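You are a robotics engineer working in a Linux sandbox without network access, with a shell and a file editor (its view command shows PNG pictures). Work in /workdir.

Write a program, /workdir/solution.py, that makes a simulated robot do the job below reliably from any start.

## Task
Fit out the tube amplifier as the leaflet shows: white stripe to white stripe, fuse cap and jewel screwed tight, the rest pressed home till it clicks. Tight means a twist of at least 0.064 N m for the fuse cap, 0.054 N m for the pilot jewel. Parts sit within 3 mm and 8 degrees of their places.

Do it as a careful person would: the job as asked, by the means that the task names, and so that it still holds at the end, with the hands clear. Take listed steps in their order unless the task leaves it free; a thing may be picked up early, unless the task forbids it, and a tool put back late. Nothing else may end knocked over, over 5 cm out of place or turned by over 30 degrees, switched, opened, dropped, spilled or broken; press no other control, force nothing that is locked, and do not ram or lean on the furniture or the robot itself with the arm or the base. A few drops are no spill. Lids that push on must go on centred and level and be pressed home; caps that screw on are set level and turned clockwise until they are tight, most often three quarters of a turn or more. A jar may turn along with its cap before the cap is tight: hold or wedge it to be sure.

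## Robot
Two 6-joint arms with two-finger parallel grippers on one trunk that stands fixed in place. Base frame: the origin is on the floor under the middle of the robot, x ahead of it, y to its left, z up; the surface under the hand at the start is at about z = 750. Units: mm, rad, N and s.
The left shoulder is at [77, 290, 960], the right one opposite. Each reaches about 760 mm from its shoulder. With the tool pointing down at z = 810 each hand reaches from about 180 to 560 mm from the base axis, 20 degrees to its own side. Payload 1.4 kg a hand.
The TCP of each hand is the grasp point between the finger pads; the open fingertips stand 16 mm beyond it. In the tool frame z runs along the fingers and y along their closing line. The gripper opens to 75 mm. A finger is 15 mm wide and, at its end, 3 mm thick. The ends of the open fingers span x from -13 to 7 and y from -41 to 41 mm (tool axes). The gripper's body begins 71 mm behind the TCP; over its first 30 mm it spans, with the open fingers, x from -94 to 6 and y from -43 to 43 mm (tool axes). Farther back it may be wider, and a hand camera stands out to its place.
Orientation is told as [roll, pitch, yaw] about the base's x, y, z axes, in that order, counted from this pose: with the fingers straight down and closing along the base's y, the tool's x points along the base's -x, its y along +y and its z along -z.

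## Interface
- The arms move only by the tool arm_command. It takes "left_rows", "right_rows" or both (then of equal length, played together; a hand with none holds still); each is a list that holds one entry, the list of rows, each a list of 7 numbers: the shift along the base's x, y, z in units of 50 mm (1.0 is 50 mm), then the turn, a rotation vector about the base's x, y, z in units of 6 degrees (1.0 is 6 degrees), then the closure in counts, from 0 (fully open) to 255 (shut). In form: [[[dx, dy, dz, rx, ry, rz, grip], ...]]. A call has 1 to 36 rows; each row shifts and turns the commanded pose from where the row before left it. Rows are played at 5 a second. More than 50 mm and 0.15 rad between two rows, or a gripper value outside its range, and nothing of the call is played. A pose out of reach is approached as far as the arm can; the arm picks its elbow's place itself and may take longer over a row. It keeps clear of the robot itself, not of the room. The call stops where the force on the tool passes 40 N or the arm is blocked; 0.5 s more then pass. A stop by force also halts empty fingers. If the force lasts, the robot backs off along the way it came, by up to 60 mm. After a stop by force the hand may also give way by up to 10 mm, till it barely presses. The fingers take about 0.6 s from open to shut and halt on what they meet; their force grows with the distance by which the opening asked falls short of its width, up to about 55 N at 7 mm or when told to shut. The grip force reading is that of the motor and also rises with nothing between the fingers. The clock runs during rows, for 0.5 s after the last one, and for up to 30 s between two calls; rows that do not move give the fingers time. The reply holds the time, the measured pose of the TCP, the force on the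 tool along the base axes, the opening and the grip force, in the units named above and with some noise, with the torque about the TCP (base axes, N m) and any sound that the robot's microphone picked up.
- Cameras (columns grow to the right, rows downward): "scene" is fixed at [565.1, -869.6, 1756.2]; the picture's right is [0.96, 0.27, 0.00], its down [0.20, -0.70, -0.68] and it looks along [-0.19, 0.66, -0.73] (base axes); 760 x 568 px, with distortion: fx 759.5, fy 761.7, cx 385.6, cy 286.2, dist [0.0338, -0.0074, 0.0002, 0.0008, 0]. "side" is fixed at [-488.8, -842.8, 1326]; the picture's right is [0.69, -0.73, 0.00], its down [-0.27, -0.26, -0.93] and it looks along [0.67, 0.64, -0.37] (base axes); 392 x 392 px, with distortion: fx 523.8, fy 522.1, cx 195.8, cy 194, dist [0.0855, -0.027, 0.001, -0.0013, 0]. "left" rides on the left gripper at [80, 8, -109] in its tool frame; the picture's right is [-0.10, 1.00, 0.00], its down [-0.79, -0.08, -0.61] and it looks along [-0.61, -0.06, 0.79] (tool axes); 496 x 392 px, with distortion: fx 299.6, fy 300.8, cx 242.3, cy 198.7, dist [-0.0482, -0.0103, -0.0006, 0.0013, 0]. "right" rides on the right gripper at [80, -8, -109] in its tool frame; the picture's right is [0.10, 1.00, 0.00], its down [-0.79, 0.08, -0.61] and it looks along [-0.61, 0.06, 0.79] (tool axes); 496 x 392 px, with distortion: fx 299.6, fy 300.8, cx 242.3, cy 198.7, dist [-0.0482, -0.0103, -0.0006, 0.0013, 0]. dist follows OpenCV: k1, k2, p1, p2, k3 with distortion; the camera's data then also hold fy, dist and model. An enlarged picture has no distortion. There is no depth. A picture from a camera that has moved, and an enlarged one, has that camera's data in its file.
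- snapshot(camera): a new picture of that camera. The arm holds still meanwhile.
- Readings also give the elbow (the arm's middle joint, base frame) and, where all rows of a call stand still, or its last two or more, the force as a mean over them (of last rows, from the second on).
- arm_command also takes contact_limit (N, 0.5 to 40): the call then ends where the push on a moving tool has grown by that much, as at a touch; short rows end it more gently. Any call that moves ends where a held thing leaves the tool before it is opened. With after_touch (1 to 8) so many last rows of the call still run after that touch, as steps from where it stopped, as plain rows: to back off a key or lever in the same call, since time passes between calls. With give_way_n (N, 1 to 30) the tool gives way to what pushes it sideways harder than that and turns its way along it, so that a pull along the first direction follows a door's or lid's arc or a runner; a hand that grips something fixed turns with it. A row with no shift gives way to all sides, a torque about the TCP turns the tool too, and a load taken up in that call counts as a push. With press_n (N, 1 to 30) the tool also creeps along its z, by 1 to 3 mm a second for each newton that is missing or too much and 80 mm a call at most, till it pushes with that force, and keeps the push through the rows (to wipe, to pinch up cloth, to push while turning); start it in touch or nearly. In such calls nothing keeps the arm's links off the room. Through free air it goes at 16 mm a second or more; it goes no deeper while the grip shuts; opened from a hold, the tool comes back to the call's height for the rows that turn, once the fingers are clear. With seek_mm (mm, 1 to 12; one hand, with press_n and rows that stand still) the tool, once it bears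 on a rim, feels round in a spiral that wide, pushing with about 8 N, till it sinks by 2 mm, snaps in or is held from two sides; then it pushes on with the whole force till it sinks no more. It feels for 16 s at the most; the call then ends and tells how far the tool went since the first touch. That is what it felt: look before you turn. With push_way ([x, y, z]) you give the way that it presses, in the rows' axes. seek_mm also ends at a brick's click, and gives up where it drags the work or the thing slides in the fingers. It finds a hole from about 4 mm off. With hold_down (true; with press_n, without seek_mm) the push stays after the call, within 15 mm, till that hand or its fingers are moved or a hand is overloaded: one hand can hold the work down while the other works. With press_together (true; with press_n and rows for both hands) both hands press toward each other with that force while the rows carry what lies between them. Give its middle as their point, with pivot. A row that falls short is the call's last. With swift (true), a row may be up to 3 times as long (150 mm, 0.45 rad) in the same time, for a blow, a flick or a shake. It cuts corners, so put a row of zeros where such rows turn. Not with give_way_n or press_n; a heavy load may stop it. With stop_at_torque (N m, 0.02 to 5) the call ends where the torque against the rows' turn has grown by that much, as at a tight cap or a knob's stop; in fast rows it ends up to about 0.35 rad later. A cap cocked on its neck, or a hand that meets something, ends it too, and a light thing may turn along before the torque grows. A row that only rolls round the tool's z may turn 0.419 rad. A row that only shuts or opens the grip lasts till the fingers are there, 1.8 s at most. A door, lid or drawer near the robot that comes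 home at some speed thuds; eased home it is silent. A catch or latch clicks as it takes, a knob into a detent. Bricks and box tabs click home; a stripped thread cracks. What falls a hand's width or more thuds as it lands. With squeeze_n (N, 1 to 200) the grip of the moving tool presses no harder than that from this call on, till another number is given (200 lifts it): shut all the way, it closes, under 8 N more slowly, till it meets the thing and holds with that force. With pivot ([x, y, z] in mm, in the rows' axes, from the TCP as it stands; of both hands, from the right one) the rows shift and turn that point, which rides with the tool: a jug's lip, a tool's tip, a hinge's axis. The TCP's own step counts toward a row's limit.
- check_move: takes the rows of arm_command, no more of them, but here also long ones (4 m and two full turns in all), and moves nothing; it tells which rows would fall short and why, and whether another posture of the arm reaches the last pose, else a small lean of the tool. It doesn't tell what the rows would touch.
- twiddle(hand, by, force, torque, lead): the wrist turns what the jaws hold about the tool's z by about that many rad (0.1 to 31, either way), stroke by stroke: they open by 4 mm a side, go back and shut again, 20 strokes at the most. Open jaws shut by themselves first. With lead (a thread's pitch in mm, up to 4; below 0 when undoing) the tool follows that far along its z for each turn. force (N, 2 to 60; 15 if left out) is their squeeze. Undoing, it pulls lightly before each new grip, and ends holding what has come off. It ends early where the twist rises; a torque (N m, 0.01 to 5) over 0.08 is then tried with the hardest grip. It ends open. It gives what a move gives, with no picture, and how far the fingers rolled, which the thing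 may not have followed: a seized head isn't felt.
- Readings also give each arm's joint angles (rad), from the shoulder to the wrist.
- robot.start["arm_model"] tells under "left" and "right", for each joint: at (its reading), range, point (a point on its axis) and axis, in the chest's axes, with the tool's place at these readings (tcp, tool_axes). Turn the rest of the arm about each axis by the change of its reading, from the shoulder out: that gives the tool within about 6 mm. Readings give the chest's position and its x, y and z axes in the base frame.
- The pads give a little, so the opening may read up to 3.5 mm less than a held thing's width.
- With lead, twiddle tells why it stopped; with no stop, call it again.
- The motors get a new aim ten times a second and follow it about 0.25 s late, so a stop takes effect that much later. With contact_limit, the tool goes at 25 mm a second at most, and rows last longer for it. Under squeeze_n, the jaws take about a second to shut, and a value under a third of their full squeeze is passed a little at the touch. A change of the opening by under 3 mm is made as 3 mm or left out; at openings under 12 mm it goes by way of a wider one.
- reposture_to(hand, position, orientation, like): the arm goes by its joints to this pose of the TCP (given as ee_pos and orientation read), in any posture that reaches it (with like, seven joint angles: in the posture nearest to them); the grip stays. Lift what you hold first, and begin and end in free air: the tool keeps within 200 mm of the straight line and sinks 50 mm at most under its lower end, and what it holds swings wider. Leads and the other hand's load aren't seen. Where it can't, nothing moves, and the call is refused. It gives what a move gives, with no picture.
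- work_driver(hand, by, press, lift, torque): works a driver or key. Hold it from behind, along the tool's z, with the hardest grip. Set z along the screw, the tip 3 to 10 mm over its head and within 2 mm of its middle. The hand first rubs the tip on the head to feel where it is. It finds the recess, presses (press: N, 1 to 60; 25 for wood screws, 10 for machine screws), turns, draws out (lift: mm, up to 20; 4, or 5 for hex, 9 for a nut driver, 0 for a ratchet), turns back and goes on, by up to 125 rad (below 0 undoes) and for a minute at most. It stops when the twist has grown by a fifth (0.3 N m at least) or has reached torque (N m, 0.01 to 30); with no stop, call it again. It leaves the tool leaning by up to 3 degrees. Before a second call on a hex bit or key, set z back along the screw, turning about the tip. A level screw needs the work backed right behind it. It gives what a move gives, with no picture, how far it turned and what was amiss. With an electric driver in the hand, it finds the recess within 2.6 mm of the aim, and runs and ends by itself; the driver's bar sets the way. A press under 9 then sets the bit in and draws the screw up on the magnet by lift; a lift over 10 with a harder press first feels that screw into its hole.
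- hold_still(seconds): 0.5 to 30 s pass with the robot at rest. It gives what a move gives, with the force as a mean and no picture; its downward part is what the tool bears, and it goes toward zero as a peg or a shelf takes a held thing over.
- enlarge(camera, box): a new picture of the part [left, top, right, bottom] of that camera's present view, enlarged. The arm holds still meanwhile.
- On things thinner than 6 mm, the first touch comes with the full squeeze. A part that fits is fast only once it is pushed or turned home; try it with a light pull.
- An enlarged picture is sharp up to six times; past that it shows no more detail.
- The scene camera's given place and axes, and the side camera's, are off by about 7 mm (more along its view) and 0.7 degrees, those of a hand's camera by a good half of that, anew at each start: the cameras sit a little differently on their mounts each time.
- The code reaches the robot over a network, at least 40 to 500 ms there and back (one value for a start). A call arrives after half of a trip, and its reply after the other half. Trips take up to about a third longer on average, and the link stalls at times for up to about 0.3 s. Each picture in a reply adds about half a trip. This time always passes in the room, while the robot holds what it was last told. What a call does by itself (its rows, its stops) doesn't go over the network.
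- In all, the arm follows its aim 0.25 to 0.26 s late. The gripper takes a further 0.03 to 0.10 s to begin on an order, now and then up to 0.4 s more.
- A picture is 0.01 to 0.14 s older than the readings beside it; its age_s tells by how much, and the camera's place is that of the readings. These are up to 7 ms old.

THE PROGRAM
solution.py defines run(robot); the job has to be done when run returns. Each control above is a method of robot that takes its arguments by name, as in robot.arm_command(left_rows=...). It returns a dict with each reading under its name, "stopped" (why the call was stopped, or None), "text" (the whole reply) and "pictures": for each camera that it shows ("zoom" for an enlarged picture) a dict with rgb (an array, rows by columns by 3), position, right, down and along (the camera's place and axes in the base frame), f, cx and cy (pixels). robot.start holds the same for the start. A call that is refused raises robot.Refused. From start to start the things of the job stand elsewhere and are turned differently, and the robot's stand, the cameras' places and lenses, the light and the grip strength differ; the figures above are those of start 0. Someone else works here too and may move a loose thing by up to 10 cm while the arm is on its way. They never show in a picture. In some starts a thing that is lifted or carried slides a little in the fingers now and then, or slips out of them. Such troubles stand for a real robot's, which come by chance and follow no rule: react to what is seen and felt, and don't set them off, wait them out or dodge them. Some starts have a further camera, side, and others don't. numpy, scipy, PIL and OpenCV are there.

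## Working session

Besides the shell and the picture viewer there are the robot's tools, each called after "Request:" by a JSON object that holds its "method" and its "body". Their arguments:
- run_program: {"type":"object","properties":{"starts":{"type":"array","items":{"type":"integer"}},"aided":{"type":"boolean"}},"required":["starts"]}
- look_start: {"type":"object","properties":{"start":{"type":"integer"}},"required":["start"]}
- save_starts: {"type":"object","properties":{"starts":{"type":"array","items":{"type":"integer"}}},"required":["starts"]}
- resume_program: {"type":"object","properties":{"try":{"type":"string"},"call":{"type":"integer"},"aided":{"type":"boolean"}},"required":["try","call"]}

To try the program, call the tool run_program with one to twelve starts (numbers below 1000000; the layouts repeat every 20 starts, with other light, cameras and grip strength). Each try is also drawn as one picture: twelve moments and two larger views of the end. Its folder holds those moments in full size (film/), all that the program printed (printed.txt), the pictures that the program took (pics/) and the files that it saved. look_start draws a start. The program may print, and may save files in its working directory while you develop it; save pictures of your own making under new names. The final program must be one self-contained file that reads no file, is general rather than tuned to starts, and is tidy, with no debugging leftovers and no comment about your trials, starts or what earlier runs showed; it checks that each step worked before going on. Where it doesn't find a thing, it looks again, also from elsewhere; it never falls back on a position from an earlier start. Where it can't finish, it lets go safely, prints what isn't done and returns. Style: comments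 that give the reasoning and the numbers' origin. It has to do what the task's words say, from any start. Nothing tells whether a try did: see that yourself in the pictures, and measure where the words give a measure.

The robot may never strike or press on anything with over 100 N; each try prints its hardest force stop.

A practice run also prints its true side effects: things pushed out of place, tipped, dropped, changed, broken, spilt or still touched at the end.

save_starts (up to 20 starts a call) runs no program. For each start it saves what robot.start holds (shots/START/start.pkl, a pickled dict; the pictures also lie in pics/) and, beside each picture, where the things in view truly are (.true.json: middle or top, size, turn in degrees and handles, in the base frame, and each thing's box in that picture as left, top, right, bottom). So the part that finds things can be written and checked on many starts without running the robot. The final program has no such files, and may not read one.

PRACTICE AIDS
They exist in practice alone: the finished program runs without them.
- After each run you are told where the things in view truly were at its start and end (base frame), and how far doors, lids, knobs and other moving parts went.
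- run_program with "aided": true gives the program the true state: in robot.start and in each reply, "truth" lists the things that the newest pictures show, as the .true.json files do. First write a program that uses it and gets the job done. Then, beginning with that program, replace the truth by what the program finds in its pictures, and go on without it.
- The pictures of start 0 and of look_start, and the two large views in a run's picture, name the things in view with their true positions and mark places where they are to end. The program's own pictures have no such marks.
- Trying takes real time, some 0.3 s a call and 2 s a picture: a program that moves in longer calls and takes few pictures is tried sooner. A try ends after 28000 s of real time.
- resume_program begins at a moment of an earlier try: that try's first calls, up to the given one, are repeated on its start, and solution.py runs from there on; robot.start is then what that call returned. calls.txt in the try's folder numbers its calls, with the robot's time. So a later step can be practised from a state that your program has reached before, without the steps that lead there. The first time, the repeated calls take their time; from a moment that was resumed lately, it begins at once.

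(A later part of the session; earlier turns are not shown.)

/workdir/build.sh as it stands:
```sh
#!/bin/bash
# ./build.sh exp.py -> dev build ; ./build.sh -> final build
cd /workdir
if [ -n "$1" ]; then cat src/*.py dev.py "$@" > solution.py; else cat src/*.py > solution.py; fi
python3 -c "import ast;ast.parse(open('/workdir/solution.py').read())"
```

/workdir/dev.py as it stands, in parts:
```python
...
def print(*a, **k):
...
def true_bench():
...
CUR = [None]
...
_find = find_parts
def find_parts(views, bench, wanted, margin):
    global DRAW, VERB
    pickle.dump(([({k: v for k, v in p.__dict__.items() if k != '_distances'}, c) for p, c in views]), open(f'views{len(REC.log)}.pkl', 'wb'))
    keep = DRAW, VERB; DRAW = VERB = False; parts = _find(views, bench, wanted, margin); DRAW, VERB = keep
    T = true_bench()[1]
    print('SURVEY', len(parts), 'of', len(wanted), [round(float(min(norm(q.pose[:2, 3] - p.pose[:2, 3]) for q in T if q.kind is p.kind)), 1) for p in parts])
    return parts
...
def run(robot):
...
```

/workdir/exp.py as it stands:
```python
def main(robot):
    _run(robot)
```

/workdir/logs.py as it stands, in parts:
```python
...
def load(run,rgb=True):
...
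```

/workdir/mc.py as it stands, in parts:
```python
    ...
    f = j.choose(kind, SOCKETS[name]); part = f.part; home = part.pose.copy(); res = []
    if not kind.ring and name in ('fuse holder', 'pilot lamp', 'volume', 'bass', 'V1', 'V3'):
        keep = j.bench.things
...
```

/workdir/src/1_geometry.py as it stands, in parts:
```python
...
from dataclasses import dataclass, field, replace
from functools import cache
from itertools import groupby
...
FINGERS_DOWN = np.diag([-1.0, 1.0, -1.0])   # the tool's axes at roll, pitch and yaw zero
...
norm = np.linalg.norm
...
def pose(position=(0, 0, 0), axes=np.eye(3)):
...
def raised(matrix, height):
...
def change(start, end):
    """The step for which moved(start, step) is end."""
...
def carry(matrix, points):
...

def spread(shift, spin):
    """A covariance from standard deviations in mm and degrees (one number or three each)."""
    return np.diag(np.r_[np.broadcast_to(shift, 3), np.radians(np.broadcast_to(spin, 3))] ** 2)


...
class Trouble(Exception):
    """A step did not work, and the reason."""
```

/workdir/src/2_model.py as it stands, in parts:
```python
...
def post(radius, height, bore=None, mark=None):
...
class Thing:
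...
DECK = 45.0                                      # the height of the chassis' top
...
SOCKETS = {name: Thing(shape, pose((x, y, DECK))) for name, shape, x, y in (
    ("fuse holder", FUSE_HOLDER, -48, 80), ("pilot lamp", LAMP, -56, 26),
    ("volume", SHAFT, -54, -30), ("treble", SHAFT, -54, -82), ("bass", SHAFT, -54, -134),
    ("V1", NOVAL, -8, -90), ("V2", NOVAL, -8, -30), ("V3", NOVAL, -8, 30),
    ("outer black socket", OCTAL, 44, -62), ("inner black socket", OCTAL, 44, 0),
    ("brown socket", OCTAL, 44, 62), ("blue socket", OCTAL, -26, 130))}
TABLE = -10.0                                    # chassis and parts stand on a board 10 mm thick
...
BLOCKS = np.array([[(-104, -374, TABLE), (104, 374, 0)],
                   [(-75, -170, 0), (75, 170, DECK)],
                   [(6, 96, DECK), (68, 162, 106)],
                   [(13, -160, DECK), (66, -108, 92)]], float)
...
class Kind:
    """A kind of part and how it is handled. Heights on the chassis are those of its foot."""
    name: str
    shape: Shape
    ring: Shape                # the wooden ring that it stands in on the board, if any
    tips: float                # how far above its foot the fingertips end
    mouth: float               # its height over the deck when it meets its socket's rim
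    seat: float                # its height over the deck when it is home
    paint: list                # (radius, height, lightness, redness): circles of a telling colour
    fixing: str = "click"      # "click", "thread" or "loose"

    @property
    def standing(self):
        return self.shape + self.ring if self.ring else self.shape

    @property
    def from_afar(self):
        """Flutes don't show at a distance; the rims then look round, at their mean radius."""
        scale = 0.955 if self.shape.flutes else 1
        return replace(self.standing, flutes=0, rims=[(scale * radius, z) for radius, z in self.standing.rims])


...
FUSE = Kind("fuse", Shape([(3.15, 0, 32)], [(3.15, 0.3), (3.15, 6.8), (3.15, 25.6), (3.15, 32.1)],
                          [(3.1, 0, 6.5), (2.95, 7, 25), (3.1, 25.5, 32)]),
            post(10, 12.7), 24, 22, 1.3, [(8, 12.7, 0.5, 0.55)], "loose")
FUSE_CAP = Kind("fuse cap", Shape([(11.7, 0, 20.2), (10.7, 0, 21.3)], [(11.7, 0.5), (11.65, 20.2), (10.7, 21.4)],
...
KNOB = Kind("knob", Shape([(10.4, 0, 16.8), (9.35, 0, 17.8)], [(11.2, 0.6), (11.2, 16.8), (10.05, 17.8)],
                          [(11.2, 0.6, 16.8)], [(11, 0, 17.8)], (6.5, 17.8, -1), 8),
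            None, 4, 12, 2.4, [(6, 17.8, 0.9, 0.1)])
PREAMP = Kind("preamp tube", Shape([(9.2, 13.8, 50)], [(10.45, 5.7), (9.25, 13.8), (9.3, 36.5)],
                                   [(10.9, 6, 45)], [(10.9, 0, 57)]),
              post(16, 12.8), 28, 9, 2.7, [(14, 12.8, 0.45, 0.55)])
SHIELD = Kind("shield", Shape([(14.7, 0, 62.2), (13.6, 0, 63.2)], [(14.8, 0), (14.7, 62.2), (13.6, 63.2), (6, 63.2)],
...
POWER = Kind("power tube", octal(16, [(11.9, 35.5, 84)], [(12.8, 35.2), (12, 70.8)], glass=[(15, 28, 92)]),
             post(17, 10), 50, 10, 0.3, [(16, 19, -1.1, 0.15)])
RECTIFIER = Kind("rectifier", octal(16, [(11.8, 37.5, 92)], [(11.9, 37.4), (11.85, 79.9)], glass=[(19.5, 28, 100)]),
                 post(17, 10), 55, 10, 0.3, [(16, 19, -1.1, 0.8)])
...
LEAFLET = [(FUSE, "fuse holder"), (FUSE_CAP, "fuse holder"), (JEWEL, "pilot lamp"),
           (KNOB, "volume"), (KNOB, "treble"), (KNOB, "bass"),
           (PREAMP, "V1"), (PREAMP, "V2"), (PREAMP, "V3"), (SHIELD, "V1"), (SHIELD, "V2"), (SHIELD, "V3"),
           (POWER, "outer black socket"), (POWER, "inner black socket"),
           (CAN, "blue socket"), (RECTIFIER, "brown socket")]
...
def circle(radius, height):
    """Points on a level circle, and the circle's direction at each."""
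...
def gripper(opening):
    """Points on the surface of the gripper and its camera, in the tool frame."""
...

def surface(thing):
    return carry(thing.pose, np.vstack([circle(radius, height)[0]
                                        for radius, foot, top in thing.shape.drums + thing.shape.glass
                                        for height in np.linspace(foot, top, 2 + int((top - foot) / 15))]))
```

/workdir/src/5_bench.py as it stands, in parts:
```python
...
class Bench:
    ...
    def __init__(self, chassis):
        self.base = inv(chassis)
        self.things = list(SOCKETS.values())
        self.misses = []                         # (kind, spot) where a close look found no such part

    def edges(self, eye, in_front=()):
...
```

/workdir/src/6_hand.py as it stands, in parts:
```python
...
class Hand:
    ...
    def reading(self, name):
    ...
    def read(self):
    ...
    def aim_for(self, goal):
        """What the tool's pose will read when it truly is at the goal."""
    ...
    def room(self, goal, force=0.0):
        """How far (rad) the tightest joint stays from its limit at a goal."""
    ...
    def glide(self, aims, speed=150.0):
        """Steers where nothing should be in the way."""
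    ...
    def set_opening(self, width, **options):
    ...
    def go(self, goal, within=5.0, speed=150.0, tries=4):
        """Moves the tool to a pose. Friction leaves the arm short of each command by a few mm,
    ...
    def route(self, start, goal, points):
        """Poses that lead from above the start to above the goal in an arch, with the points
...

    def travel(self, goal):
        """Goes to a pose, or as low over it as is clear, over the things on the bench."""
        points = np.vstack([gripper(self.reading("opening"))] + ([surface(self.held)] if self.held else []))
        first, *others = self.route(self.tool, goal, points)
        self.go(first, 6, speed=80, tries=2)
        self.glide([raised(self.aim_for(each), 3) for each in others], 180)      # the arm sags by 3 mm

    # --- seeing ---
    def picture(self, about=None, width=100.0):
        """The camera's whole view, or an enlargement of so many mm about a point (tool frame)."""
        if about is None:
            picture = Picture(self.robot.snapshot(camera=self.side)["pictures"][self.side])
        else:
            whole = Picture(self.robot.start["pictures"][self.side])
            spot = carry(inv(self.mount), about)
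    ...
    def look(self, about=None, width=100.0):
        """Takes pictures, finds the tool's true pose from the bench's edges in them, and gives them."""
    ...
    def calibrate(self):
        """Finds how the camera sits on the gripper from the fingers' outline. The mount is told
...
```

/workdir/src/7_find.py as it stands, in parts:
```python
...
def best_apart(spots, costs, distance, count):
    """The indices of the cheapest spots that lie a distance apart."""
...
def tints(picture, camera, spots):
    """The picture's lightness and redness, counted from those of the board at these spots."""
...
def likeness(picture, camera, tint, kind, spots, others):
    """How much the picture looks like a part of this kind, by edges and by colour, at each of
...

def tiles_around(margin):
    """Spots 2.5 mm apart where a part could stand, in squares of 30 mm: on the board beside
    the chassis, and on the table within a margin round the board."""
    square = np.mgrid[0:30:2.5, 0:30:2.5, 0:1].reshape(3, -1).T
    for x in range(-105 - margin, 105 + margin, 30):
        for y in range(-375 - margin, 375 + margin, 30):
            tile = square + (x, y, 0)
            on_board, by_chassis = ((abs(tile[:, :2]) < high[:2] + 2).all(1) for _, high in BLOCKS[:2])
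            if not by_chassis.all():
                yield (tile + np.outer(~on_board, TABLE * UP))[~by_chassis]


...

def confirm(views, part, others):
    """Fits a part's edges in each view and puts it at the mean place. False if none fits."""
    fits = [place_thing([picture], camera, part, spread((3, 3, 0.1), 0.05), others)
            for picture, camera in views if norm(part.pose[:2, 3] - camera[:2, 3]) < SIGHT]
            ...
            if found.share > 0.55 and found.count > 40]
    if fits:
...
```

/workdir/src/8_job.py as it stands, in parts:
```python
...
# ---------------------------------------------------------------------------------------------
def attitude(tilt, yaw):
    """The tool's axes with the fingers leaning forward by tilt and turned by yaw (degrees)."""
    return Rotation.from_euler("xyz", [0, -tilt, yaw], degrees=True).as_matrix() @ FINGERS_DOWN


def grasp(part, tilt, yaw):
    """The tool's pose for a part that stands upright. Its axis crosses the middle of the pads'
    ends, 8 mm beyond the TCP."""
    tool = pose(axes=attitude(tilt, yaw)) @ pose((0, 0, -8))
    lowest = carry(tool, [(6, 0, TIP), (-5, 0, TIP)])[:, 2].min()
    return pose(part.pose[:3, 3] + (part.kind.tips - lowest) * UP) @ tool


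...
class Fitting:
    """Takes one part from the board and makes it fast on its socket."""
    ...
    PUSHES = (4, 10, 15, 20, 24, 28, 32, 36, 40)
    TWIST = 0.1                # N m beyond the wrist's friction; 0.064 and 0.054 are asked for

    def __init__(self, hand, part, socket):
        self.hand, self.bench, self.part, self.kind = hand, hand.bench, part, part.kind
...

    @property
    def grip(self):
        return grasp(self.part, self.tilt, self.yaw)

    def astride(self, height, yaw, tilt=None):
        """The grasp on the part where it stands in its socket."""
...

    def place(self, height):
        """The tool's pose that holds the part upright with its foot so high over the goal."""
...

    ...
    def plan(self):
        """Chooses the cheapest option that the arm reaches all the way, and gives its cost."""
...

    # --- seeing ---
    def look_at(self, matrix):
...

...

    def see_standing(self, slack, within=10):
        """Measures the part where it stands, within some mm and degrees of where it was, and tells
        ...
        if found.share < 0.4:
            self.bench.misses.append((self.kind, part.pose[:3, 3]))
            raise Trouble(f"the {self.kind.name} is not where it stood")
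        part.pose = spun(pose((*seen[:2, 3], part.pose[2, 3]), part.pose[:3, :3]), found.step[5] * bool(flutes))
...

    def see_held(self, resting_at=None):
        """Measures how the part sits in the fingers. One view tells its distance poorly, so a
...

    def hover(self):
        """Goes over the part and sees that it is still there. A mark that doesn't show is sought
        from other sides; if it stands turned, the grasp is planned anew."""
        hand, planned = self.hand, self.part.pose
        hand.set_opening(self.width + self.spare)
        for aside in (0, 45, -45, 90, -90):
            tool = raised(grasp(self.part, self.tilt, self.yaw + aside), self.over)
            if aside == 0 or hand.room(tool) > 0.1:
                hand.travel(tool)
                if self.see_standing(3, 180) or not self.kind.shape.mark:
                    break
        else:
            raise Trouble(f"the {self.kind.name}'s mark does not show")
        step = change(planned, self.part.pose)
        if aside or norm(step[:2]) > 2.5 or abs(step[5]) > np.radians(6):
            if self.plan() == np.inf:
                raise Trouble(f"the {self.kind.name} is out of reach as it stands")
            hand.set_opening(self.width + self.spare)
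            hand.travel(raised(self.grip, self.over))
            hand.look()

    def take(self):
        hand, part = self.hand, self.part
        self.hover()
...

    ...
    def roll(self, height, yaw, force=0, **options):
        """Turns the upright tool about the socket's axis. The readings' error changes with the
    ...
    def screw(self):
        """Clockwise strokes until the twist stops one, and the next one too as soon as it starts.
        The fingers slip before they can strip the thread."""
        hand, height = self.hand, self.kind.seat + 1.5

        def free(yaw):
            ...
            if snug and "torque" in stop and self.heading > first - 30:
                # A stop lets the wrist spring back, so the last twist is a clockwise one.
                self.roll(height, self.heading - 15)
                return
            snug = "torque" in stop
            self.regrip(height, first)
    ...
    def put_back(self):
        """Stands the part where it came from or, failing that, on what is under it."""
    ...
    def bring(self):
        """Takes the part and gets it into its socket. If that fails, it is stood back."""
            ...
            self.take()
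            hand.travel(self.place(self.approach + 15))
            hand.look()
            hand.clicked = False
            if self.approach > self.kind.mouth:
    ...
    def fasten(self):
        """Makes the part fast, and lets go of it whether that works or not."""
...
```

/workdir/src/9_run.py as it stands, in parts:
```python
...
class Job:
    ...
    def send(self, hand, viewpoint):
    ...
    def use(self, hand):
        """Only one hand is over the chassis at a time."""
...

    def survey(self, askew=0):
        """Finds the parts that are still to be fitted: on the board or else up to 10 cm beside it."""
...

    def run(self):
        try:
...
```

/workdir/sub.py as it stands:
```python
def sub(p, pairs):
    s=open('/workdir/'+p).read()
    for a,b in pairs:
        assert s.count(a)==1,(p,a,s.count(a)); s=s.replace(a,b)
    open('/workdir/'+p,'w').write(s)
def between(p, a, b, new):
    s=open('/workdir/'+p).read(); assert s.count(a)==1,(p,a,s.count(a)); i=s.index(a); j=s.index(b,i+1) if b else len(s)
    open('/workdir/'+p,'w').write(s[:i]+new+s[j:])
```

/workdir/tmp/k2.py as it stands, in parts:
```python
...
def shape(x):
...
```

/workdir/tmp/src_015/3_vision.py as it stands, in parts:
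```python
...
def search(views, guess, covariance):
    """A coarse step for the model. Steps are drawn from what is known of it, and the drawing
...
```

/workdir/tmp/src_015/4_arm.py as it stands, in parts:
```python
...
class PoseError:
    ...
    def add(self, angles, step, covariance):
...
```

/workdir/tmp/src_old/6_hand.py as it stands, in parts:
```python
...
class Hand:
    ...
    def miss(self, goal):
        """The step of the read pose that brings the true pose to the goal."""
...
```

```bash
cd /workdir && python3 - <<'EOF'
import re,glob
fin={47:-112,54:-111,58:-109,60:-108,62:-105,63:-107}
for d in sorted(glob.glob('runs/01[68]_*')):
    p=[p for p in open(d+'/dev.txt').read().split('=====') if p.startswith(' fuse cap')][-1]
    R=re.findall(r'roll<screw\S* t\d+ part \[(\S+) (\S+) (\S+)\] \[\S+ \S+ (\S+)\].*F \[(.*?)\] Tz (\S+) op \S+ +(stopped)?',p)
    P=re.search(r'push<fasten\S* t\d+ part \[(.*?)\] \[(.*?)\].*F \[(.*?)\]',p)
    tot=0
    for r in R:
        tot+=abs(float(r[3]))
        if r[6]: break
    print(d[-2:],fin.get(int(d[-2:]),-90),round(tot),'| last',R[-2][3],R[-1][3],'Tz',R[-1][5],'| push',P[1],'|',P[2],'|',P[3],'| z',[r[2] for r in R][:3])
EOF
ls shots | tr '\n' ' '
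```

```text
46 -90 1086 | last -1.5 -13.4 Tz 0.34 | push 0.3 1.1 17.3 | 0.2 -0.1 -0.2 | 2 -1 4 | z ['19.6', '18.6', '18.7']
47 -112 1109 | last -0.8 -13.6 Tz 0.22 | push 0.0 0.2 18.0 | 0.3 0.1 0.0 | 1 -1 6 | z ['19.0', '17.5', '17.8']
49 -90 1084 | last -1.5 -14.3 Tz 0.30 | push -0.3 0.1 17.6 | 0.4 -0.3 -0.0 | 2 -2 5 | z ['19.3', '18.2', '18.4']
50 -90 1081 | last -5.6 -18.1 Tz 0.23 | push 0.3 1.0 18.3 | 0.6 -0.3 0.0 | 1 -2 6 | z ['19.1', '17.2', '17.3']
52 -90 1079 | last -7.7 -21.0 Tz 0.22 | push 0.8 1.0 18.7 | 0.5 0.0 0.3 | 2 -2 6 | z ['19.9', '17.8', '17.5']
53 -90 1086 | last -2.1 -14.2 Tz 0.33 | push 0.0 0.8 17.8 | -0.2 -0.2 0.0 | -1 0 4 | z ['19.2', '18.0', '18.1']
54 -111 1111 | last -7.1 -19.2 Tz 0.35 | push 0.0 0.7 17.8 | -0.0 -0.0 -0.3 | 1 -0 6 | z ['18.3', '16.8', '16.9']
55 -90 1087 | last -1.7 -13.6 Tz 0.36 | push 0.4 1.7 17.4 | 0.6 -0.1 -0.2 | 2 -2 8 | z ['19.0', '17.7', '17.9']
56 -90 1080 | last -4.8 -17.8 Tz 0.31 | push 0.1 0.9 18.3 | 0.6 -0.2 0.1 | 1 -2 6 | z ['19.5', '17.4', '18.2']
57 -90 1088 | last -1.1 -13.3 Tz 0.29 | push 0.6 1.2 18.9 | 0.8 -0.2 -0.0 | -1 0 4 | z ['19.2', '17.0', '17.1']
58 -109 1104 | last -10.3 -22.1 Tz 0.43 | push -0.8 -0.8 18.6 | -0.7 0.1 -0.3 | 0 1 6 | z ['19.5', '17.2', '17.6']
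59 -90 1087 | last -2.3 -14.8 Tz 0.32 | push -1.0 0.0 17.9 | -0.5 0.3 -0.1 | -2 1 4 | z ['19.8', '17.7', '18.1']
60 -108 1102 | last -0.8 -14.2 Tz 0.20 | push 0.0 1.0 17.9 | 0.3 -0.2 0.3 | -0 1 3 | z ['19.4', '18.1', '18.2']
61 -90 1085 | last -2.9 -14.8 Tz 0.29 | push 0.2 0.7 18.3 | 0.4 -0.1 0.1 | 1 -3 7 | z ['19.9', '17.5', '17.5']
62 -105 1097 | last -1.7 -13.8 Tz 0.33 | push -0.3 0.7 17.3 | 0.3 0.1 -0.2 | 1 -1 6 | z ['19.3', '18.6', '18.8']
63 -107 1089 | last -0.9 -14.8 Tz 0.03 | push -0.8 -0.4 18.3 | 0.1 0.3 -0.3 | 2 -1 6 | z ['20.0', '18.1', '18.3']
0 1 10 11 12 13 14 15 16 17 18 19 2 3 4 5 6 7 8 9 
```

```bash
cd /workdir && awk '/===== fuse cap/,/DONE fuse cap/' runs/018_start63/dev.txt | grep -E 'roll<screw|shut<regrip|let_go' | tail -12 | cut -c1-190; python3 - <<'EOF'
import re,glob
for d in sorted(glob.glob('runs/01[568]_*')):
    out=[]
    for k in (' fuse cap',' jewel'):
        P=[p for p in open(d+'/dev.txt').read().split('=====') if p.startswith(k) and 'DONE' in p]
        if not P: continue
        R=re.findall(r'roll<screw\S* t\d+ part \[(\S+) (\S+) (\S+)\] \[\S+ \S+ (\S+)\].*F \[(.*?)\] Tz (\S+) op \S+ +(stopped)?',P[-1])
        out.append(' '.join(f"{r[3]}{'T' if r[6] else ''}/{r[5]}" for r in R[-3:]))
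    print(d[5:8],d[-2:],' || '.join(out))
EOF
```

```text
#176 roll<screw<fasten t253 part [-0.3 -2.5 18.3] [0.2 -1.7 -179.8] lag [1 1 -1] F [4 -5 2] Tz 0.04 op 23.2  
#179 set_opening<shut<regrip t261 tool [-48.0 79.8 84.9] [-0.1 0.1 74.9] lag [0 -1 1] F [0 -0 -0] Tz -0.03 op 22.8  
#180 roll<screw<fasten t268 part [-0.2 -1.7 18.4] [0.2 -1.3 -179.5] lag [0 -0 -0] F [1 -2 2] Tz 0.07 op 22.8  
#184 set_opening<shut<regrip t278 tool [-48.4 80.5 85.1] [-0.1 -0.0 74.9] lag [0 -2 3] F [-1 1 1] Tz -0.02 op 22.8  
#185 roll<screw<fasten t287 part [-1.1 -2.0 18.4] [0.1 -0.8 -179.2] lag [1 1 0] F [1 -2 2] Tz 0.00 op 22.8  
#189 set_opening<shut<regrip t296 tool [-48.3 79.9 86.3] [-0.1 0.0 75.3] lag [1 -2 -0] F [-0 2 -0] Tz -0.03 op 22.8  
#190 roll<screw<fasten t298 part [-0.3 -0.6 17.6] [0.2 0.1 -26.5] lag [0 0 0] F [2 -2 1] Tz -0.11 op 22.8  stopped in row 4 (left hand): the torque grew by the amount asked; the commanded po
#194 set_opening<shut<regrip t304 tool [-48.2 79.2 85.0] [0.0 -0.2 75.5] lag [-1 -2 2] F [2 -1 1] Tz 0.01 op 22.8  
#195 roll<screw<fasten t305 part [0.9 1.5 17.2] [0.2 0.1 -0.9] lag [0 0 0] F [-1 2 0] Tz -0.08 op 22.8  stopped in row 2 (left hand): the torque grew by the amount asked; the commanded pose 
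#196 roll<screw<fasten t306 part [0.7 1.2 17.2] [0.0 -0.2 -14.8] lag [0 -2 2] F [-1 0 -0] Tz 0.03 op 22.8  
#197 set_opening<let_go<fasten t307 tool [-47.9 80.2 85.5] [-0.1 -0.1 60.6] lag [0 -2 1] F [-2 0 -0] Tz 0.03 op 33.6  
#198 let_go<fasten<fasten t309 tool [-48.8 80.8 111.1] [0.4 -0.1 60.3] lag [1 -2 5] F [1 0 -1] Tz 0.00 op 33.6  
015 40 -24.3T/-0.07 -2.0T/-0.05 -14.0/0.27 || -7.9T/-0.06 -7.1T/-0.09 -19.6/0.27
015 41 -93.7T/-0.10 -3.7T/-0.12 -15.6/0.33 || -6.7T/-0.09 -8.0T/-0.11 -20.6/0.21
015 42 -95.1T/-0.06 -2.3T/-0.14 -14.5/0.33 || -12.9T/-0.06 -4.2T/-0.13 -16.7/0.23
015 43 -178.7T/-0.03 -14.2T/-0.11 -26.8/0.34 || -7.1T/-0.14 -7.8T/-0.12 -20.7/0.19
015 44 -8.4T/-0.11 -16.1T/-0.10 -28.4/0.31 || -9.0T/-0.07 -5.9T/-0.18 -18.5/0.22
015 45 -96.6T/-0.09 -2.2T/-0.15 -14.2/0.39 || -8.0T/-0.13 -7.6T/-0.09 -20.1/0.22
015 46 
015 47 -12.6T/-0.15 -5.8T/-0.14 -17.7/0.21 || -12.9T/-0.10 -3.9T/-0.13 -16.8/0.17
015 48 -23.6T/-0.12 -1.8T/-0.13 -13.8/0.34 || -163.7T/-0.03 -7.7T/-0.18 -20.1/0.21
015 49 -17.6T/-0.17 -8.0T/-0.09 -20.1/0.30 || -162.9T/0.00 -7.3T/-0.12 -19.7/0.22
015 50 -10.6T/-0.16 -5.6T/-0.11 -17.7/0.29
015 51 -13.0T/-0.07 -12.9T/-0.09 -24.8/0.30 || -10.0T/-0.10 -4.8T/-0.10 -17.2/0.25
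016 46 -100.4T/-0.08 -1.5T/-0.10 -13.4/0.34 || -125.0T/-0.12 -3.2T/-0.15 -16.6/0.17
016 47 -48.3T/0.00 -0.8T/-0.01 -13.6/0.22 || -121.9T/-0.10 -3.2T/-0.11 -16.4/0.18
016 49 -23.0T/-0.11 -1.5T/-0.09 -14.3/0.30 || -125.1T/-0.04 -1.8T/-0.11 -14.5/0.20
016 50 -19.4T/-0.10 -5.6T/-0.08 -18.1/0.23 || -124.0T/0.00 -2.9T/-0.16 -15.7/0.23
018 52 -17.9T/-0.15 -7.7T/-0.05 -21.0/0.22 || -6.4T/-0.07 -6.3T/-0.14 -19.2/0.18
018 53 -25.2T/-0.13 -2.1T/-0.13 -14.2/0.33 || -6.3T/-0.18 -8.9T/-0.12 -22.7/0.13
018 54 -50.5T/-0.06 -7.1T/-0.07 -19.2/0.35 || -6.8T/-0.07 -7.7T/-0.11 -20.2/0.25
018 55 -25.0T/-0.10 -1.7T/-0.10 -13.6/0.36 || -8.3T/-0.14 -8.0T/-0.16 -21.1/0.21
018 56 -19.1T/-0.06 -4.8T/-0.13 -17.8/0.31 || -65.5T/-0.10 -3.9T/-0.10 -17.0/0.19
018 57 -26.5T/-0.06 -1.1T/-0.15 -13.3/0.29 || -5.8T/-0.14 -6.3T/-0.15 -19.6/0.19
018 58 -43.0T/-0.08 -10.3T/0.00 -22.1/0.43 || -5.7T/-0.15 -6.1T/-0.14 -19.1/0.21
018 59 -25.2T/-0.15 -2.3T/-0.08 -14.8/0.32 || -62.8T/-0.10 -3.3T/-0.10 -16.6/0.16
018 60 -40.5T/-0.12 -0.8T/-0.02 -14.2/0.20 || -6.6T/-0.14 -9.0T/-0.14 -21.7/0.20
018 61 -98.9T/-0.08 -2.9T/-0.03 -14.8/0.29 || -7.5T/-0.14 -8.0T/-0.11 -20.6/0.16
018 62 -109.5T/-0.02 -1.7T/-0.08 -13.8/0.33 || -8.5T/-0.12 -7.2T/-0.15 -20.4/0.18
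018 63 -26.5T/-0.11 -0.9T/-0.08 -14.8/0.03 || -7.1T/-0.09 -6.8T/-0.15 -20.2/0.13
```

```bash
cd /workdir && python3 - <<'EOF'
import re,glob,numpy as np
for d in sorted(glob.glob('runs/01[568]_*')):
    t=open(d+'/dev.txt').read(); out=[]
    for k in (' fuse cap',' jewel'):
        P=[p for p in t.split('=====') if p.startswith(k) and 'DONE' in p]
        if not P: continue
        R=re.findall(r'roll<screw\S* t\d+ part \[(\S+) (\S+) (\S+)\] \[\S+ \S+ (\S+)\].*F \[(.*?)\] Tz (\S+) op \S+ +(stopped)?',P[-1])
        out+=[float(r[5]) for r in R[:-1] if not r[6]]
    if out: print(d[5:8],d[-2:],'%.2f %.2f %.2f'%(min(out),np.median(out),max(out)),end=' | ')
print()
from logs import *
s,L=load('18:63',False)
for n in (190,195,196): 
    r=L[n-1][2]; print(n,len(L[n-1][1]['left_rows'][0]),np.round(L[n-1][1]['left_rows'][0][0],2),[l for l in r['text'].split('\n') if not l.startswith(('right_','chest','left_elb'))])
EOF
```

```text
015 40 0.01 0.04 0.08 | 015 41 -0.02 0.04 0.09 | 015 42 0.03 0.06 0.11 | 015 43 -0.03 0.02 0.09 | 015 44 0.01 0.06 0.11 | 015 45 -0.01 0.05 0.10 | 015 47 0.00 0.05 0.15 | 015 48 -0.01 0.03 0.08 | 015 49 0.02 0.04 0.07 | 015 50 -0.03 0.03 0.06 | 015 51 -0.01 0.04 0.12 | 016 46 0.01 0.04 0.08 | 016 47 0.00 0.03 0.08 | 016 49 0.02 0.03 0.03 | 016 50 0.01 0.04 0.07 | 018 52 0.00 0.04 0.07 | 018 53 0.02 0.03 0.09 | 018 54 0.00 0.04 0.14 | 018 55 -0.01 0.03 0.14 | 018 56 -0.01 0.03 0.09 | 018 57 -0.01 0.03 0.08 | 018 58 0.01 0.03 0.12 | 018 59 -0.01 0.04 0.06 | 018 60 0.01 0.06 0.14 | 018 61 -0.02 0.04 0.11 | 018 62 -0.01 0.04 0.11 | 018 63 -0.02 0.05 0.09 | 
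190 24 [-6.00e-02  9.00e-02 -1.20e-01  2.20e-01  1.10e-01 -1.28e+00  2.55e+02] ['time_s: 298.0', 'left_ee_pos: [344.1, 53.7, 846.0]', 'left_orientation: [-0.024, -0.011, 0.866]', 'left_force: [2.3, -1.6, 1.4]', 'left_wrist_torque: [-0.14, -0.07, -0.11]', 'left_opening: 22.8', 'left_gripper_force: 32.2', 'left_joint angles: [0.6, 0.487, 0.0, 1.761, 0.869, 1.58, 1.468]', "left joints allow a turn about the tool's z of: [3.665, -0.524]", 'stopped in row 4 (left hand): the torque grew by the amount asked; the commanded pose is now the measured one']
195 24 [-3.00e-02  1.00e-01 -1.30e-01  2.30e-01  1.10e-01 -1.22e+00  2.55e+02] ['time_s: 304.8', 'left_ee_pos: [344.9, 54.6, 845.1]', 'left_orientation: [-0.026, 0.0, 1.312]', 'left_force: [-1.3, 1.7, 0.4]', 'left_wrist_torque: [-0.08, -0.28, -0.08]', 'left_opening: 22.8', 'left_gripper_force: 31.3', 'left_joint angles: [0.604, 0.424, 0.0, 1.862, 0.831, 1.58, 1.916]', "left joints allow a turn about the tool's z of: [4.189, 0.0]", 'stopped in row 2 (left hand): the torque grew by the amount asked; the commanded pose is now the measured one']
196 3 [-1.00e-02 -4.00e-02  3.00e-02 -5.00e-02 -3.00e-02 -1.24e+00  2.55e+02] ['time_s: 306.0', 'left_ee_pos: [344.6, 54.6, 844.7]', 'left_orientation: [-0.031, -0.007, 1.072]', 'left_force: [-1.4, 0.3, -0.2]', 'left_wrist_torque: [0.04, 0.24, 0.03]', 'left_opening: 22.8', 'left_gripper_force: 31.4', 'left_joint angles: [0.599, 0.454, 0.0, 1.819, 0.84, 1.581, 1.67]', "left joints allow a turn about the tool's z of: [3.84, -0.349]"]
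```

```bash
cd /workdir && cp -r src tmp/src_018 && python3 - <<'EOF'
from sub import *
# ---- model
sub('src/2_model.py', [
('''    fixing: str = "click"      # "click", "thread" or "loose"
''', '''    fixing: str = "click"      # "click", "thread" or "loose"
    own_paint: list = None     # its own colours, where the telling one is that of its ring

    @property
    def bare(self):
        """The same part out of its ring, as after a slip."""
        return replace(self, ring=None, paint=self.own_paint or self.paint)
'''),
('''            post(10, 12.7), 24, 22, 1.3, [(8, 12.7, 0.5, 0.55)], "loose")''',
 '''            post(10, 12.7), 24, 22, 1.3, [(8, 12.7, 0.5, 0.55)], "loose", [(1.5, 32, 0.5, 0.1)])'''),
('''              post(16, 12.8), 28, 9, 2.7, [(14, 12.8, 0.45, 0.55)])''',
 '''              post(16, 12.8), 28, 9, 2.7, [(14, 12.8, 0.45, 0.55)], own_paint=[(8, 36.5, 0.3, 0.1)])'''),
('''def surface(thing):
    return carry(thing.pose, np.vstack([circle(radius, height)[0]
                                        for radius, foot, top in thing.shape.drums + thing.shape.glass
                                        for height in np.linspace(foot, top, 2 + int((top - foot) / 15))]))''',
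'''def surface(thing, lower=0):
    """Points on the surface of a round thing, as if it were some mm lower."""
    return carry(thing.pose, np.vstack([circle(radius, height - lower)[0]
                                        for radius, foot, top in thing.shape.drums + thing.shape.glass
                                        for height in np.linspace(foot, top, 2 + int((top - foot) / 15))]))'''),
])
sub('src/1_geometry.py', [('''def spread(shift''', '''def attitude(tilt, yaw):
    """The tool's axes with the fingers leaning forward by tilt and turned by yaw (degrees)."""
    return Rotation.from_euler("xyz", [0, -tilt, yaw], degrees=True).as_matrix() @ FINGERS_DOWN


def heading(tool):
    """The tool's yaw in degrees."""
    return np.degrees(np.arctan2(-tool[0, 1], tool[1, 1]))


def spread(shift''')])
sub('src/5_bench.py', [('''        self.misses = []                         # (kind, spot) where a close look found no such part
''', '')])
# ---- hand
between('src/6_hand.py', '    def travel(self, goal):', '    # --- seeing', '''    def travel(self, goal):
        """Goes to a pose, or as low over it as is clear, over the things on the bench. A held
        part may slide down on the way, so it is carried higher as far as the reach allows."""
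        if abs(heading(self.tool) - heading(goal)) > 160:        # the wrist can't turn the back way round
            self.travel(pose(self.tool[:3, 3], attitude(10, 0)))
        for slide in (20, 10, 0):
            load = [surface(self.held, slide)] if self.held else []
            way = self.route(self.tool, goal, np.vstack([gripper(self.reading("opening"))] + load))
            if all(self.room(each) > 0.1 for each in way):
                break
        self.go(way[0], 6, speed=80, tries=2)
        self.glide([raised(self.aim_for(each), 3) for each in way[1:]], 180)     # the arm sags by 3 mm

''')
# ---- finder
between('src/7_find.py', 'def tiles_around(margin):', 'def confirm(', '''def tiles_around(anywhere):
    """Spots 2.5 mm apart where a part could stand, in squares of 30 mm: on the board beside
    the chassis, or anywhere on board, deck and table up to 10 cm from the parts' end of it."""
    square, margin = np.mgrid[0:30:2.5, 0:30:2.5, 0:1].reshape(3, -1).T, 90 * anywhere
    for x in range(-105 - margin, 105 + margin, 30):
        for y in range(-375 - margin, 375 + margin, 30):
            tile = square + (x, y, TABLE)
            for low, high in BLOCKS:
                tile[((tile > low - 2) & (tile < high + 2))[:, :2].all(1), 2] = high[2]
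            tile = tile[tile[:, 2] <= DECK * anywhere]
            if len(tile):
                yield tile


def find_parts(views, wanted, known, misses, anywhere=False):
    """Finds parts of the wanted kinds among the known things; a view is a picture and its
    camera's pose. Each kind is tried at each spot. Then the best match claims its spot, and the
    others are judged anew with that part in the way, and so on."""
    layers = [tints(*view, np.vstack(list(tiles_around(False)))) for view in views]

    def match(kind, spots, others):
        likes = np.array([likeness(*view, tint, kind, spots, others) for view, tint in zip(views, layers)])
        misled = sum(norm(spots - miss.pose[:3, 3], axis=1) < 6 for miss in misses if miss.kind.name == kind.name)
        # Two views count for more than one. What misled twice is not believed again.
        return np.nansum(likes, axis=0) / (np.isfinite(likes).sum(0) + 0.2) * (misled < 2)

    def free(spots, kind, others):
        return np.all([norm(spots[:, :2] - other.pose[:2, 3], axis=1) > kind.shape.radius + other.shape.radius - 5
                       for other in others], axis=0)

    tiles, candidates, parts = list(tiles_around(anywhere)), [], []
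    spots = np.vstack(tiles)
    for kind in dict.fromkeys(wanted):
        likes = np.concatenate([match(kind, tile, []) for tile in tiles]) * free(spots, kind, known)
        candidates += [Thing(kind.from_afar, pose(spots[k]), kind)
                       for k in best_apart(spots, -likes, 15, wanted.count(kind) + 4) if likes[k] > 0.15]
    near = np.mgrid[-1.6:2:0.8, -1.6:2:0.8, 0:1].reshape(3, -1).T
    while candidates:
        likes = [match(part.kind, part.pose[:3, 3] + near, known + parts).max() for part in candidates]
        best = candidates.pop(int(np.argmax(likes)))
        if max(likes) < 0.33:
            break
        if free(best.pose[None, :3, 3], best.kind, known + parts) and confirm(views, best, known + parts):
            parts.append(best)
        candidates = [part for part in candidates
                      if sum(other.kind is part.kind for other in parts) < wanted.count(part.kind)]
    for part in parts:                           # once more, now that it is known what hides what
        confirm(views, part, [other for other in known + parts if other is not part])
    return [replace(part, shape=part.kind.standing) for part in parts]


''')
sub('src/2_model.py', [('''    @property
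    def bare(self):''', '''    @cached_property
    def bare(self):''')])
sub('src/1_geometry.py', [('from functools import cache', 'from functools import cache, cached_property')])
# ---- fitting
between('src/8_job.py', 'def attitude(tilt, yaw):', 'def grasp(', '')
between('src/8_job.py', '''    @property
    def heading(self):''', '''    @property
    def approach''', '''    @property
    def heading(self):
        return heading(self.hand.tool)

''')
between('src/8_job.py', '    def hover(self):', '    def take(self):', '''    def hover(self):
        """Goes over the part and sees that it is still there. A mark that doesn't show is sought
        from steeper above and from other sides; if it stands turned, the grasp is planned anew."""
        hand, planned = self.hand, self.part.pose
        hand.set_opening(self.width + self.spare)
        views = [(self.tilt, self.yaw)] + [(15, self.yaw + aside) for aside in (0, 45, 90, -45, -90)]
        for attempt, view in enumerate(views):
            tool = raised(grasp(self.part, *view), self.over)
            if not attempt or hand.room(tool) > 0.15:
                hand.travel(tool)
                if self.see_standing(3, 180) or not self.kind.shape.mark:
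                    break
        else:
            raise Trouble(f"the {self.kind.name}'s mark does not show")
        step = change(planned, self.part.pose)
        if attempt or norm(step[:2]) > 2.5 or abs(step[5]) > np.radians(6):
            if self.plan() == np.inf:
                raise Trouble(f"the {self.kind.name} is out of reach as it stands")
            hand.set_opening(self.width + self.spare)
            hand.travel(raised(self.grip, self.over))
            hand.look()

''')
sub('src/8_job.py', [
('''            self.bench.misses.append((self.kind, part.pose[:3, 3]))
''', ''),
('''            hand.travel(self.place(self.approach + 15))
            hand.look()
''', '''            hand.travel(self.place(self.approach + 15))
            self.see_held()
'''),
('''    TWIST = 0.1                # N m beyond the wrist's friction; 0.064 and 0.054 are asked for
''', '''    TWIST = 0.1                # N m beyond the wrist's friction; 0.064 and 0.054 are asked for
    FRICTION = 0.04            # N m that the wrist reads when it turns freely
'''),
('''        """Clockwise strokes until the twist stops one, and the next one too as soon as it starts.
        The fingers slip before they can strip the thread."""''',
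'''        """Clockwise strokes until the twist stops one, and the next one too as soon as it starts.
        After a stop the wrist springs back by up to 20 degrees, which loosens the part, so a plain
        turn of twice that comes last. In it the fingers slip, before they can strip the thread,
        and the twist that they keep up is the proof."""'''),
('''                # A stop lets the wrist spring back, so the last twist is a clockwise one.
                self.roll(height, self.heading - 15)
                return
''', '''                self.roll(height, max(last, self.heading - 40))
                if hand.reading("wrist_torque")[2] > self.TWIST + self.FRICTION:
                    return
'''),
])
between('src/9_run.py', '    def survey(self, askew=0):', '    def run(self):', '''    def look_from(self, viewpoints, askew):
        views = []
        for hand in self.hands:
            self.use(hand)
            hand.set_opening(75)
            for viewpoint in viewpoints:
                self.send(hand, np.add(viewpoint, (0, -askew, 0, 0, askew)))
                views.append((hand.look()[0], hand.camera))
        return views

    def survey(self, askew=0, misses=()):
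        """Finds the parts that are still to be fitted. Those that don't stand ready on the board
        were moved or have slipped: they are sought all round, with or without their rings."""
        wanted, views = [kind for kind, _ in self.todo], self.look_from(self.VIEWPOINTS, askew)
        fixed = [thing for thing in self.bench.things if not thing.kind]
        parts = find_parts(views, wanted, fixed, misses)
        for part in parts:
            wanted.remove(part.kind)
        if wanted:
            views += self.look_from(self.OVERVIEWS, askew)
            on_chassis = [thing for thing in fixed if thing.pose[2, 3] > 0]
            parts += find_parts(views, [kind.bare for kind in wanted], on_chassis + parts, misses, anywhere=True)
        self.bench.things = fixed + parts

    def choose(self, kind, socket):
        """The easiest part of a kind, for the hand on its side or else for the other one."""
        parts = [thing for thing in self.bench.things if thing.kind in (kind, kind.bare)]
        for far in (False, True):
            options = [Fitting(self.hands[int((part.pose[1, 3] < 0) != far)], part, socket) for part in parts]
            costs = [option.plan() for option in options]
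            if min(costs, default=np.inf) < np.inf:
                return options[int(np.argmin(costs))]
        raise Trouble(f"no {kind.name} is in sight and within reach")

    def fit_next(self):
        """Fits the leaflet's next part. If it can't be brought, the bench is looked over anew."""
        kind, name = self.todo[0]
        misses = []                              # parts that were seen, but could not be taken
        for askew in (0, 12, -12, 6, -6, None):
            fitting = None
            try:
                fitting = self.choose(kind, SOCKETS[name])
                self.use(fitting.hand)
                fitting.bring()
                break
            except Trouble as trouble:
                if askew is None:
                    raise
                print(f"Looking again, as {trouble}.")
                if fitting and fitting.part in self.bench.things:
                    misses.append(fitting.part)
                self.survey(askew, misses)
        fitting.fasten()
        self.todo.pop(0)

''')
sub('dev.py', [('def find_parts(views, bench, wanted, margin):', 'def find_parts(views, wanted, known, misses, anywhere=False):'),
('_find(views, bench, wanted, margin)', '_find(views, wanted, known, misses, anywhere)'),
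("for q in T if q.kind is p.kind)", "for q in T if q.kind.name == p.kind.name)")])
EOF
cat tmp/f.py; cat sv.py
```

```text
import sys; sys.path.insert(0,'/workdir')
from t import *
G=find_parts.__globals__; c0=G['confirm']; OUT=[]; FM=[0,'']
def confirm(views,part,others):
    fr=sys._getframe(1).f_locals; T=[q for q in true_parts() if q.kind is part.kind]
    r=c0(views,part,others); e=min(norm(q.pose[:2,3]-part.pose[:2,3]) for q in T)
    if part not in fr['parts']:
        like=max(fr['likes'])
        if e>3 or not r: OUT.append(f"<{part.kind.name} {part.pose[:3,3].round()} {'TRUE' if e<3 else 'false'} {like:.2f} {r}>")
        elif like<.5: OUT.append(f"{part.kind.name[:5]} {like:.2f}")
    return r
G['confirm']=confirm
for f in sys.argv[2:]:
    OUT.clear(); t=time.time(); P=find_parts(loadviews(f),Bench(np.eye(4)),[k for k,_ in LEAFLET],int(sys.argv[1]))
    miss=[(q.kind.name,q.pose[:2,3]) for q in true_parts() if not any(p.kind is q.kind and norm(p.pose[:2,3]-q.pose[:2,3])<3 for p in P)]
    print(f[5:],len(P),f'{time.time()-t:.0f}s',', '.join(OUT),'MISS' if miss else '',*miss)
from lib import *
import logs, re
TRUE_PARTS = [('fuse', 388, 195), ('fuse cap', 328, 195), ('jewel', 328, 257)] + [('knob', 328, y) for y in (-235, -297, -359)] + \
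    [('preamp tube', 392, y) for y in (-235, -297, -359)] + [('shield', 456, y) for y in (-235, -297, -359)] + \
    [('power tube', 454, 257), ('power tube', 454, 319), ('filter can', 388, 319), ('rectifier', 454, 195)]
KINDS = {k.name: k for k, _ in LEAFLET}
def true_parts(): return [Thing(KINDS[k].standing, pose((x - 392, y + 20, 0)), KINDS[k]) for k, x, y in TRUE_PARTS]
def surveys(run):
    start, L = logs.load(run); out = []
    r, s = run.split(':')
    for l in open(f'/workdir/runs/{int(r):03d}_start{s}/dev.txt'):
        if l.startswith('SURVEY'):
            n = int(l.split()[1]); cam = np.array(eval(l[l.index('['):])).reshape(4, 4)
            side, shot = list(L[n - 1][2]['pictures'].items())[0]
            pic = Picture(shot)
            R = Rotation.from_euler('xyz', start[f'{side}_orientation']).as_matrix() @ FINGERS_DOWN
            mount = inv(pose(start[f'{side}_ee_pos'], R)) @ Picture(start['pictures'][side]).told
            body = [(x, y, -58) for x in (6, -94) for y in (-70, 70)]
            for corners in fingers(np.vstack([FINGER_FAR, FINGER_NEAR, FINGER_ROOT]), 75) + [body]:
                pic.cover(carry(inv(mount), corners))
            out.append((pic, cam, side))
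    return out
```

```bash
cd /workdir && cat > exp_bare.py <<'EOF'
def main(robot):
    job = Job(robot, list(LEAFLET))
    for hand in job.hands:
        hand.calibrate()
        for v in Job.OVERVIEWS: job.send(hand, v); hand.look()
        job.send(hand, Job.VIEWPOINTS[0]); hand.look()
    job.bench.things += true_bench()[1]
    v = int(abs(robot.start['left_ee_pos'][0]) * 10) % 2
    print('variant', v)
    moves = ((FUSE, 'fuse holder', (-35, 245, 0)), (PREAMP, 'V1', (-30, -245, 0)), (PREAMP, 'V1', (-35, -110, DECK)), (POWER, 'inner black socket', (28, 305, 0))) if v else \
            ((FUSE, 'fuse holder', (-10, 75, DECK)), (PREAMP, 'V1', (32, -305, 0)), (KNOB, 'volume', (-30, -58, DECK)), (RECTIFIER, 'brown socket', (-30, 245, 0)))
    for kind, name, spot in moves:
        j = job.choose(kind, SOCKETS[name]); job.use(j.hand); CUR[0] = j
        print('===== moving', kind.name, j.hand.side, j.tilt, j.yaw, spot)
        j.take(); j.part = Thing(kind.shape, pose(spot)); j.ring = None; j.put_back(); CUR[0] = None
    job.survey()
    print('FOUND', [(t.kind.name, bool(t.kind.ring), t.pose[:3, 3].round(1)) for t in job.bench.things if t.kind])
    job.use(None)
EOF
./build.sh exp_bare.py; python3 t2.py | cut -c1-70 | tail -4; python3 - <<'EOF'
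import pickle
for s in range(6):
    print(s,int(abs(pickle.load(open(f'shots/{s}/start.pkl','rb'))['left_ee_pos'][0])*10)%2,end='; ')
EOF
```

```text
power tube outer black socket left [ 62. 339.] 25 -45 0 14 cost 0.69 g
power tube inner black socket left [ 62. 277.] 20 -15 0 14 cost 0.55 g
filter can blue socket left [ -4. 339.] 20 0 0 14 cost 0.07 gaps 50.0 
rectifier brown socket left [ 62. 215.] 20 -30 0 14 cost 1.35 gaps 14.
0 0; 1 0; 2 0; 3 1; 4 1; 5 1; 
```

```bash
cd /workdir && python3 - <<'EOF'
from sub import *
sub('exp_bare.py', [("j.put_back(); CUR[0] = None\n", "j.put_back(); CUR[0] = None; M.append((j.part, kind))\n    for p, kind in M: p.kind = kind.bare\n"), ("    print('variant', v)\n", "    print('variant', v); M = []\n")])
EOF
./build.sh exp_bare.py
```

```text
(no output)
```

Request:
{"method": "run_program", "body": {"starts": [0,3]}}

```text
start 0: the program ran to its end; ended at 90 s after 79 calls; force stops 0; side effects: none; picture: runs/019_start0/film.png
truly, at the start (base frame, mm): mains fuse middle [388.0, 195.0, 776.0], turned -90.0 degrees; fuse cap middle [328.0, 195.0, 770.0], turned -90.0 degrees; pilot jewel middle [328.0, 257.0, 770.0], turned -90.0 degrees; amplifier knob middle [328.0, -235.0, 768.0], turned -90.0 degrees; amplifier knob middle [328.0, -297.0, 768.0], turned -90.0 degrees; amplifier knob middle [328.0, -359.0, 768.0], turned -90.0 degrees; preamp tube middle [392.0, -235.0, 788.0], turned -90.0 degrees; preamp tube middle [392.0, -297.0, 788.0], turned -90.0 degrees; preamp tube middle [392.0, -359.0, 788.0], turned -90.0 degrees; tube shield middle [456.0, -235.0, 791.0], turned -90.0 degrees; tube shield middle [456.0, -297.0, 791.0], turned -90.0 degrees; tube shield middle [456.0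, -359.0, 791.0], turned -90.0 degrees; rectifier tube middle [454.0, 195.0, 810.0], turned -90.0 degrees; power tube middle [454.0, 257.0, 806.0], turned -90.0 degrees; power tube middle [454.0, 319.0, 806.0], turned -90.0 degrees; filter can middle [388.0, 319.0, 800.0], turned -90.0 degrees
truly, at the end (base frame, mm): mains fuse middle [382.0, 55.0, 821.0], turned -91.0 degrees; fuse cap middle [328.0, 195.0, 770.0], turned -90.0 degrees; pilot jewel middle [328.0, 257.0, 770.0], turned -90.0 degrees; amplifier knob middle [328.0, -235.0, 768.0], turned -90.0 degrees; amplifier knob middle [328.0, -297.0, 768.0], turned -90.0 degrees; amplifier knob middle [328.0, -359.0, 768.0], turned -90.0 degrees; preamp tube middle [392.0, -235.0, 788.0], turned -90.0 degrees; preamp tube middle [392.0, -297.0, 788.0], turned -90.0 degrees; preamp tube middle [392.0, -359.0, 788.0], turned -90.0 degrees; tube shield middle [456.0, -235.0, 791.0], turned -90.0 degrees; tube shield middle [456.0, -297.0, 791.0], turned -90.0 degrees; tube shield middle [456.0, -359.0, 791.0], turned -90.0 degrees; rectifier tube middle [454.0, 195.0, 810.0], turned -90.0 degrees; power tube middle [454.0, 257.0, 806.0], turned -90.0 degrees; power tube middle [454.0, 319.0, 806.0], turned -90.0 degrees; filter can middle [388.0, 319.0, 800.0], turned -90.0 degrees
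52, in set_opening
    self.steer([], rest=2, **options)
    ~~~~~~~~~~^^^^^^^^^^^^^^^^^^^^^^^
  File "solution.py", line 1581, in steer
    elif c and c.tilt is not None and c.part in h.bench.things: d = deg(change(grasp(c.part, c.tilt, c.yaw), h.tool)); w = 'grip'
                                                                               ~~~~~^^^^^^^^^^^^^^^^^^^^^^^
  File "solution.py", line 1000, in grasp
    return pose(part.pose[:3, 3] + (part.kind.tips - lowest) * UP) @ tool
                                    ^^^^^^^^^^^^^^
AttributeError: 'NoneType' object has no attribute 'tips'

start 3: the program ran to its end; ended at 70 s after 80 calls; force stops 0; side effects: none; picture: runs/019_start3/film.png
truly, at the start (base frame, mm): mains fuse middle [388.0, 195.0, 776.0], turned -90.0 degrees; fuse cap middle [328.0, 195.0, 770.0], turned -90.0 degrees; pilot jewel middle [328.0, 257.0, 770.0], turned -90.0 degrees; amplifier knob middle [328.0, -235.0, 768.0], turned -90.0 degrees; amplifier knob middle [328.0, -297.0, 768.0], turned -90.0 degrees; amplifier knob middle [328.0, -359.0, 768.0], turned -90.0 degrees; preamp tube middle [392.0, -235.0, 788.0], turned -90.0 degrees; preamp tube middle [392.0, -297.0, 788.0], turned -90.0 degrees; preamp tube middle [392.0, -359.0, 788.0], turned -90.0 degrees; tube shield middle [456.0, -235.0, 791.0], turned -90.0 degrees; tube shield middle [456.0, -297.0, 791.0], turned -90.0 degrees; tube shield middle [456.0, -359.0, 791.0], turned -90.0 degrees; rectifier tube middle [454.0, 195.0, 810.0], turned -90.0 degrees; power tube middle [454.0, 257.0, 806.0], turned -90.0 degrees; power tube middle [454.0, 319.0, 806.0], turned -90.0 degrees; filter can middle [388.0, 319.0, 800.0], turned -90.0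 degrees
truly, at the end (base frame, mm): mains fuse middle [357.0, 224.0, 776.0], turned -91.0 degrees; fuse cap middle [328.0, 195.0, 770.0], turned -90.0 degrees; pilot jewel middle [328.0, 257.0, 770.0], turned -90.0 degrees; amplifier knob middle [328.0, -235.0, 768.0], turned -90.0 degrees; amplifier knob middle [328.0, -297.0, 768.0], turned -90.0 degrees; amplifier knob middle [328.0, -359.0, 768.0], turned -90.0 degrees; preamp tube middle [392.0, -235.0, 788.0], turned -90.0 degrees; preamp tube middle [392.0, -297.0, 788.0], turned -90.0 degrees; preamp tube middle [392.0, -359.0, 788.0], turned -90.0 degrees; tube shield middle [456.0, -235.0, 791.0], turned -90.0 degrees; tube shield middle [456.0, -297.0, 791.0], turned -90.0 degrees; tube shield middle [456.0, -359.0, 791.0], turned -90.0 degrees; rectifier tube middle [454.0, 195.0, 810.0], turned -90.0 degrees; power tube middle [454.0, 257.0, 806.0], turned -90.0 degrees; power tube middle [454.0, 319.0, 806.0], turned -90.0 degrees; filter can middle [388.0, 319.0, 800.0], turned -90.0 degrees
52, in set_opening
    self.steer([], rest=2, **options)
    ~~~~~~~~~~^^^^^^^^^^^^^^^^^^^^^^^
  File "solution.py", line 1581, in steer
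    elif c and c.tilt is not None and c.part in h.bench.things: d = deg(change(grasp(c.part, c.tilt, c.yaw), h.tool)); w = 'grip'
                                                                               ~~~~~^^^^^^^^^^^^^^^^^^^^^^^
  File "solution.py", line 1000, in grasp
    return pose(part.pose[:3, 3] + (part.kind.tips - lowest) * UP) @ tool
                                    ^^^^^^^^^^^^^^
AttributeError: 'NoneType' object has no attribute 'tips'
```

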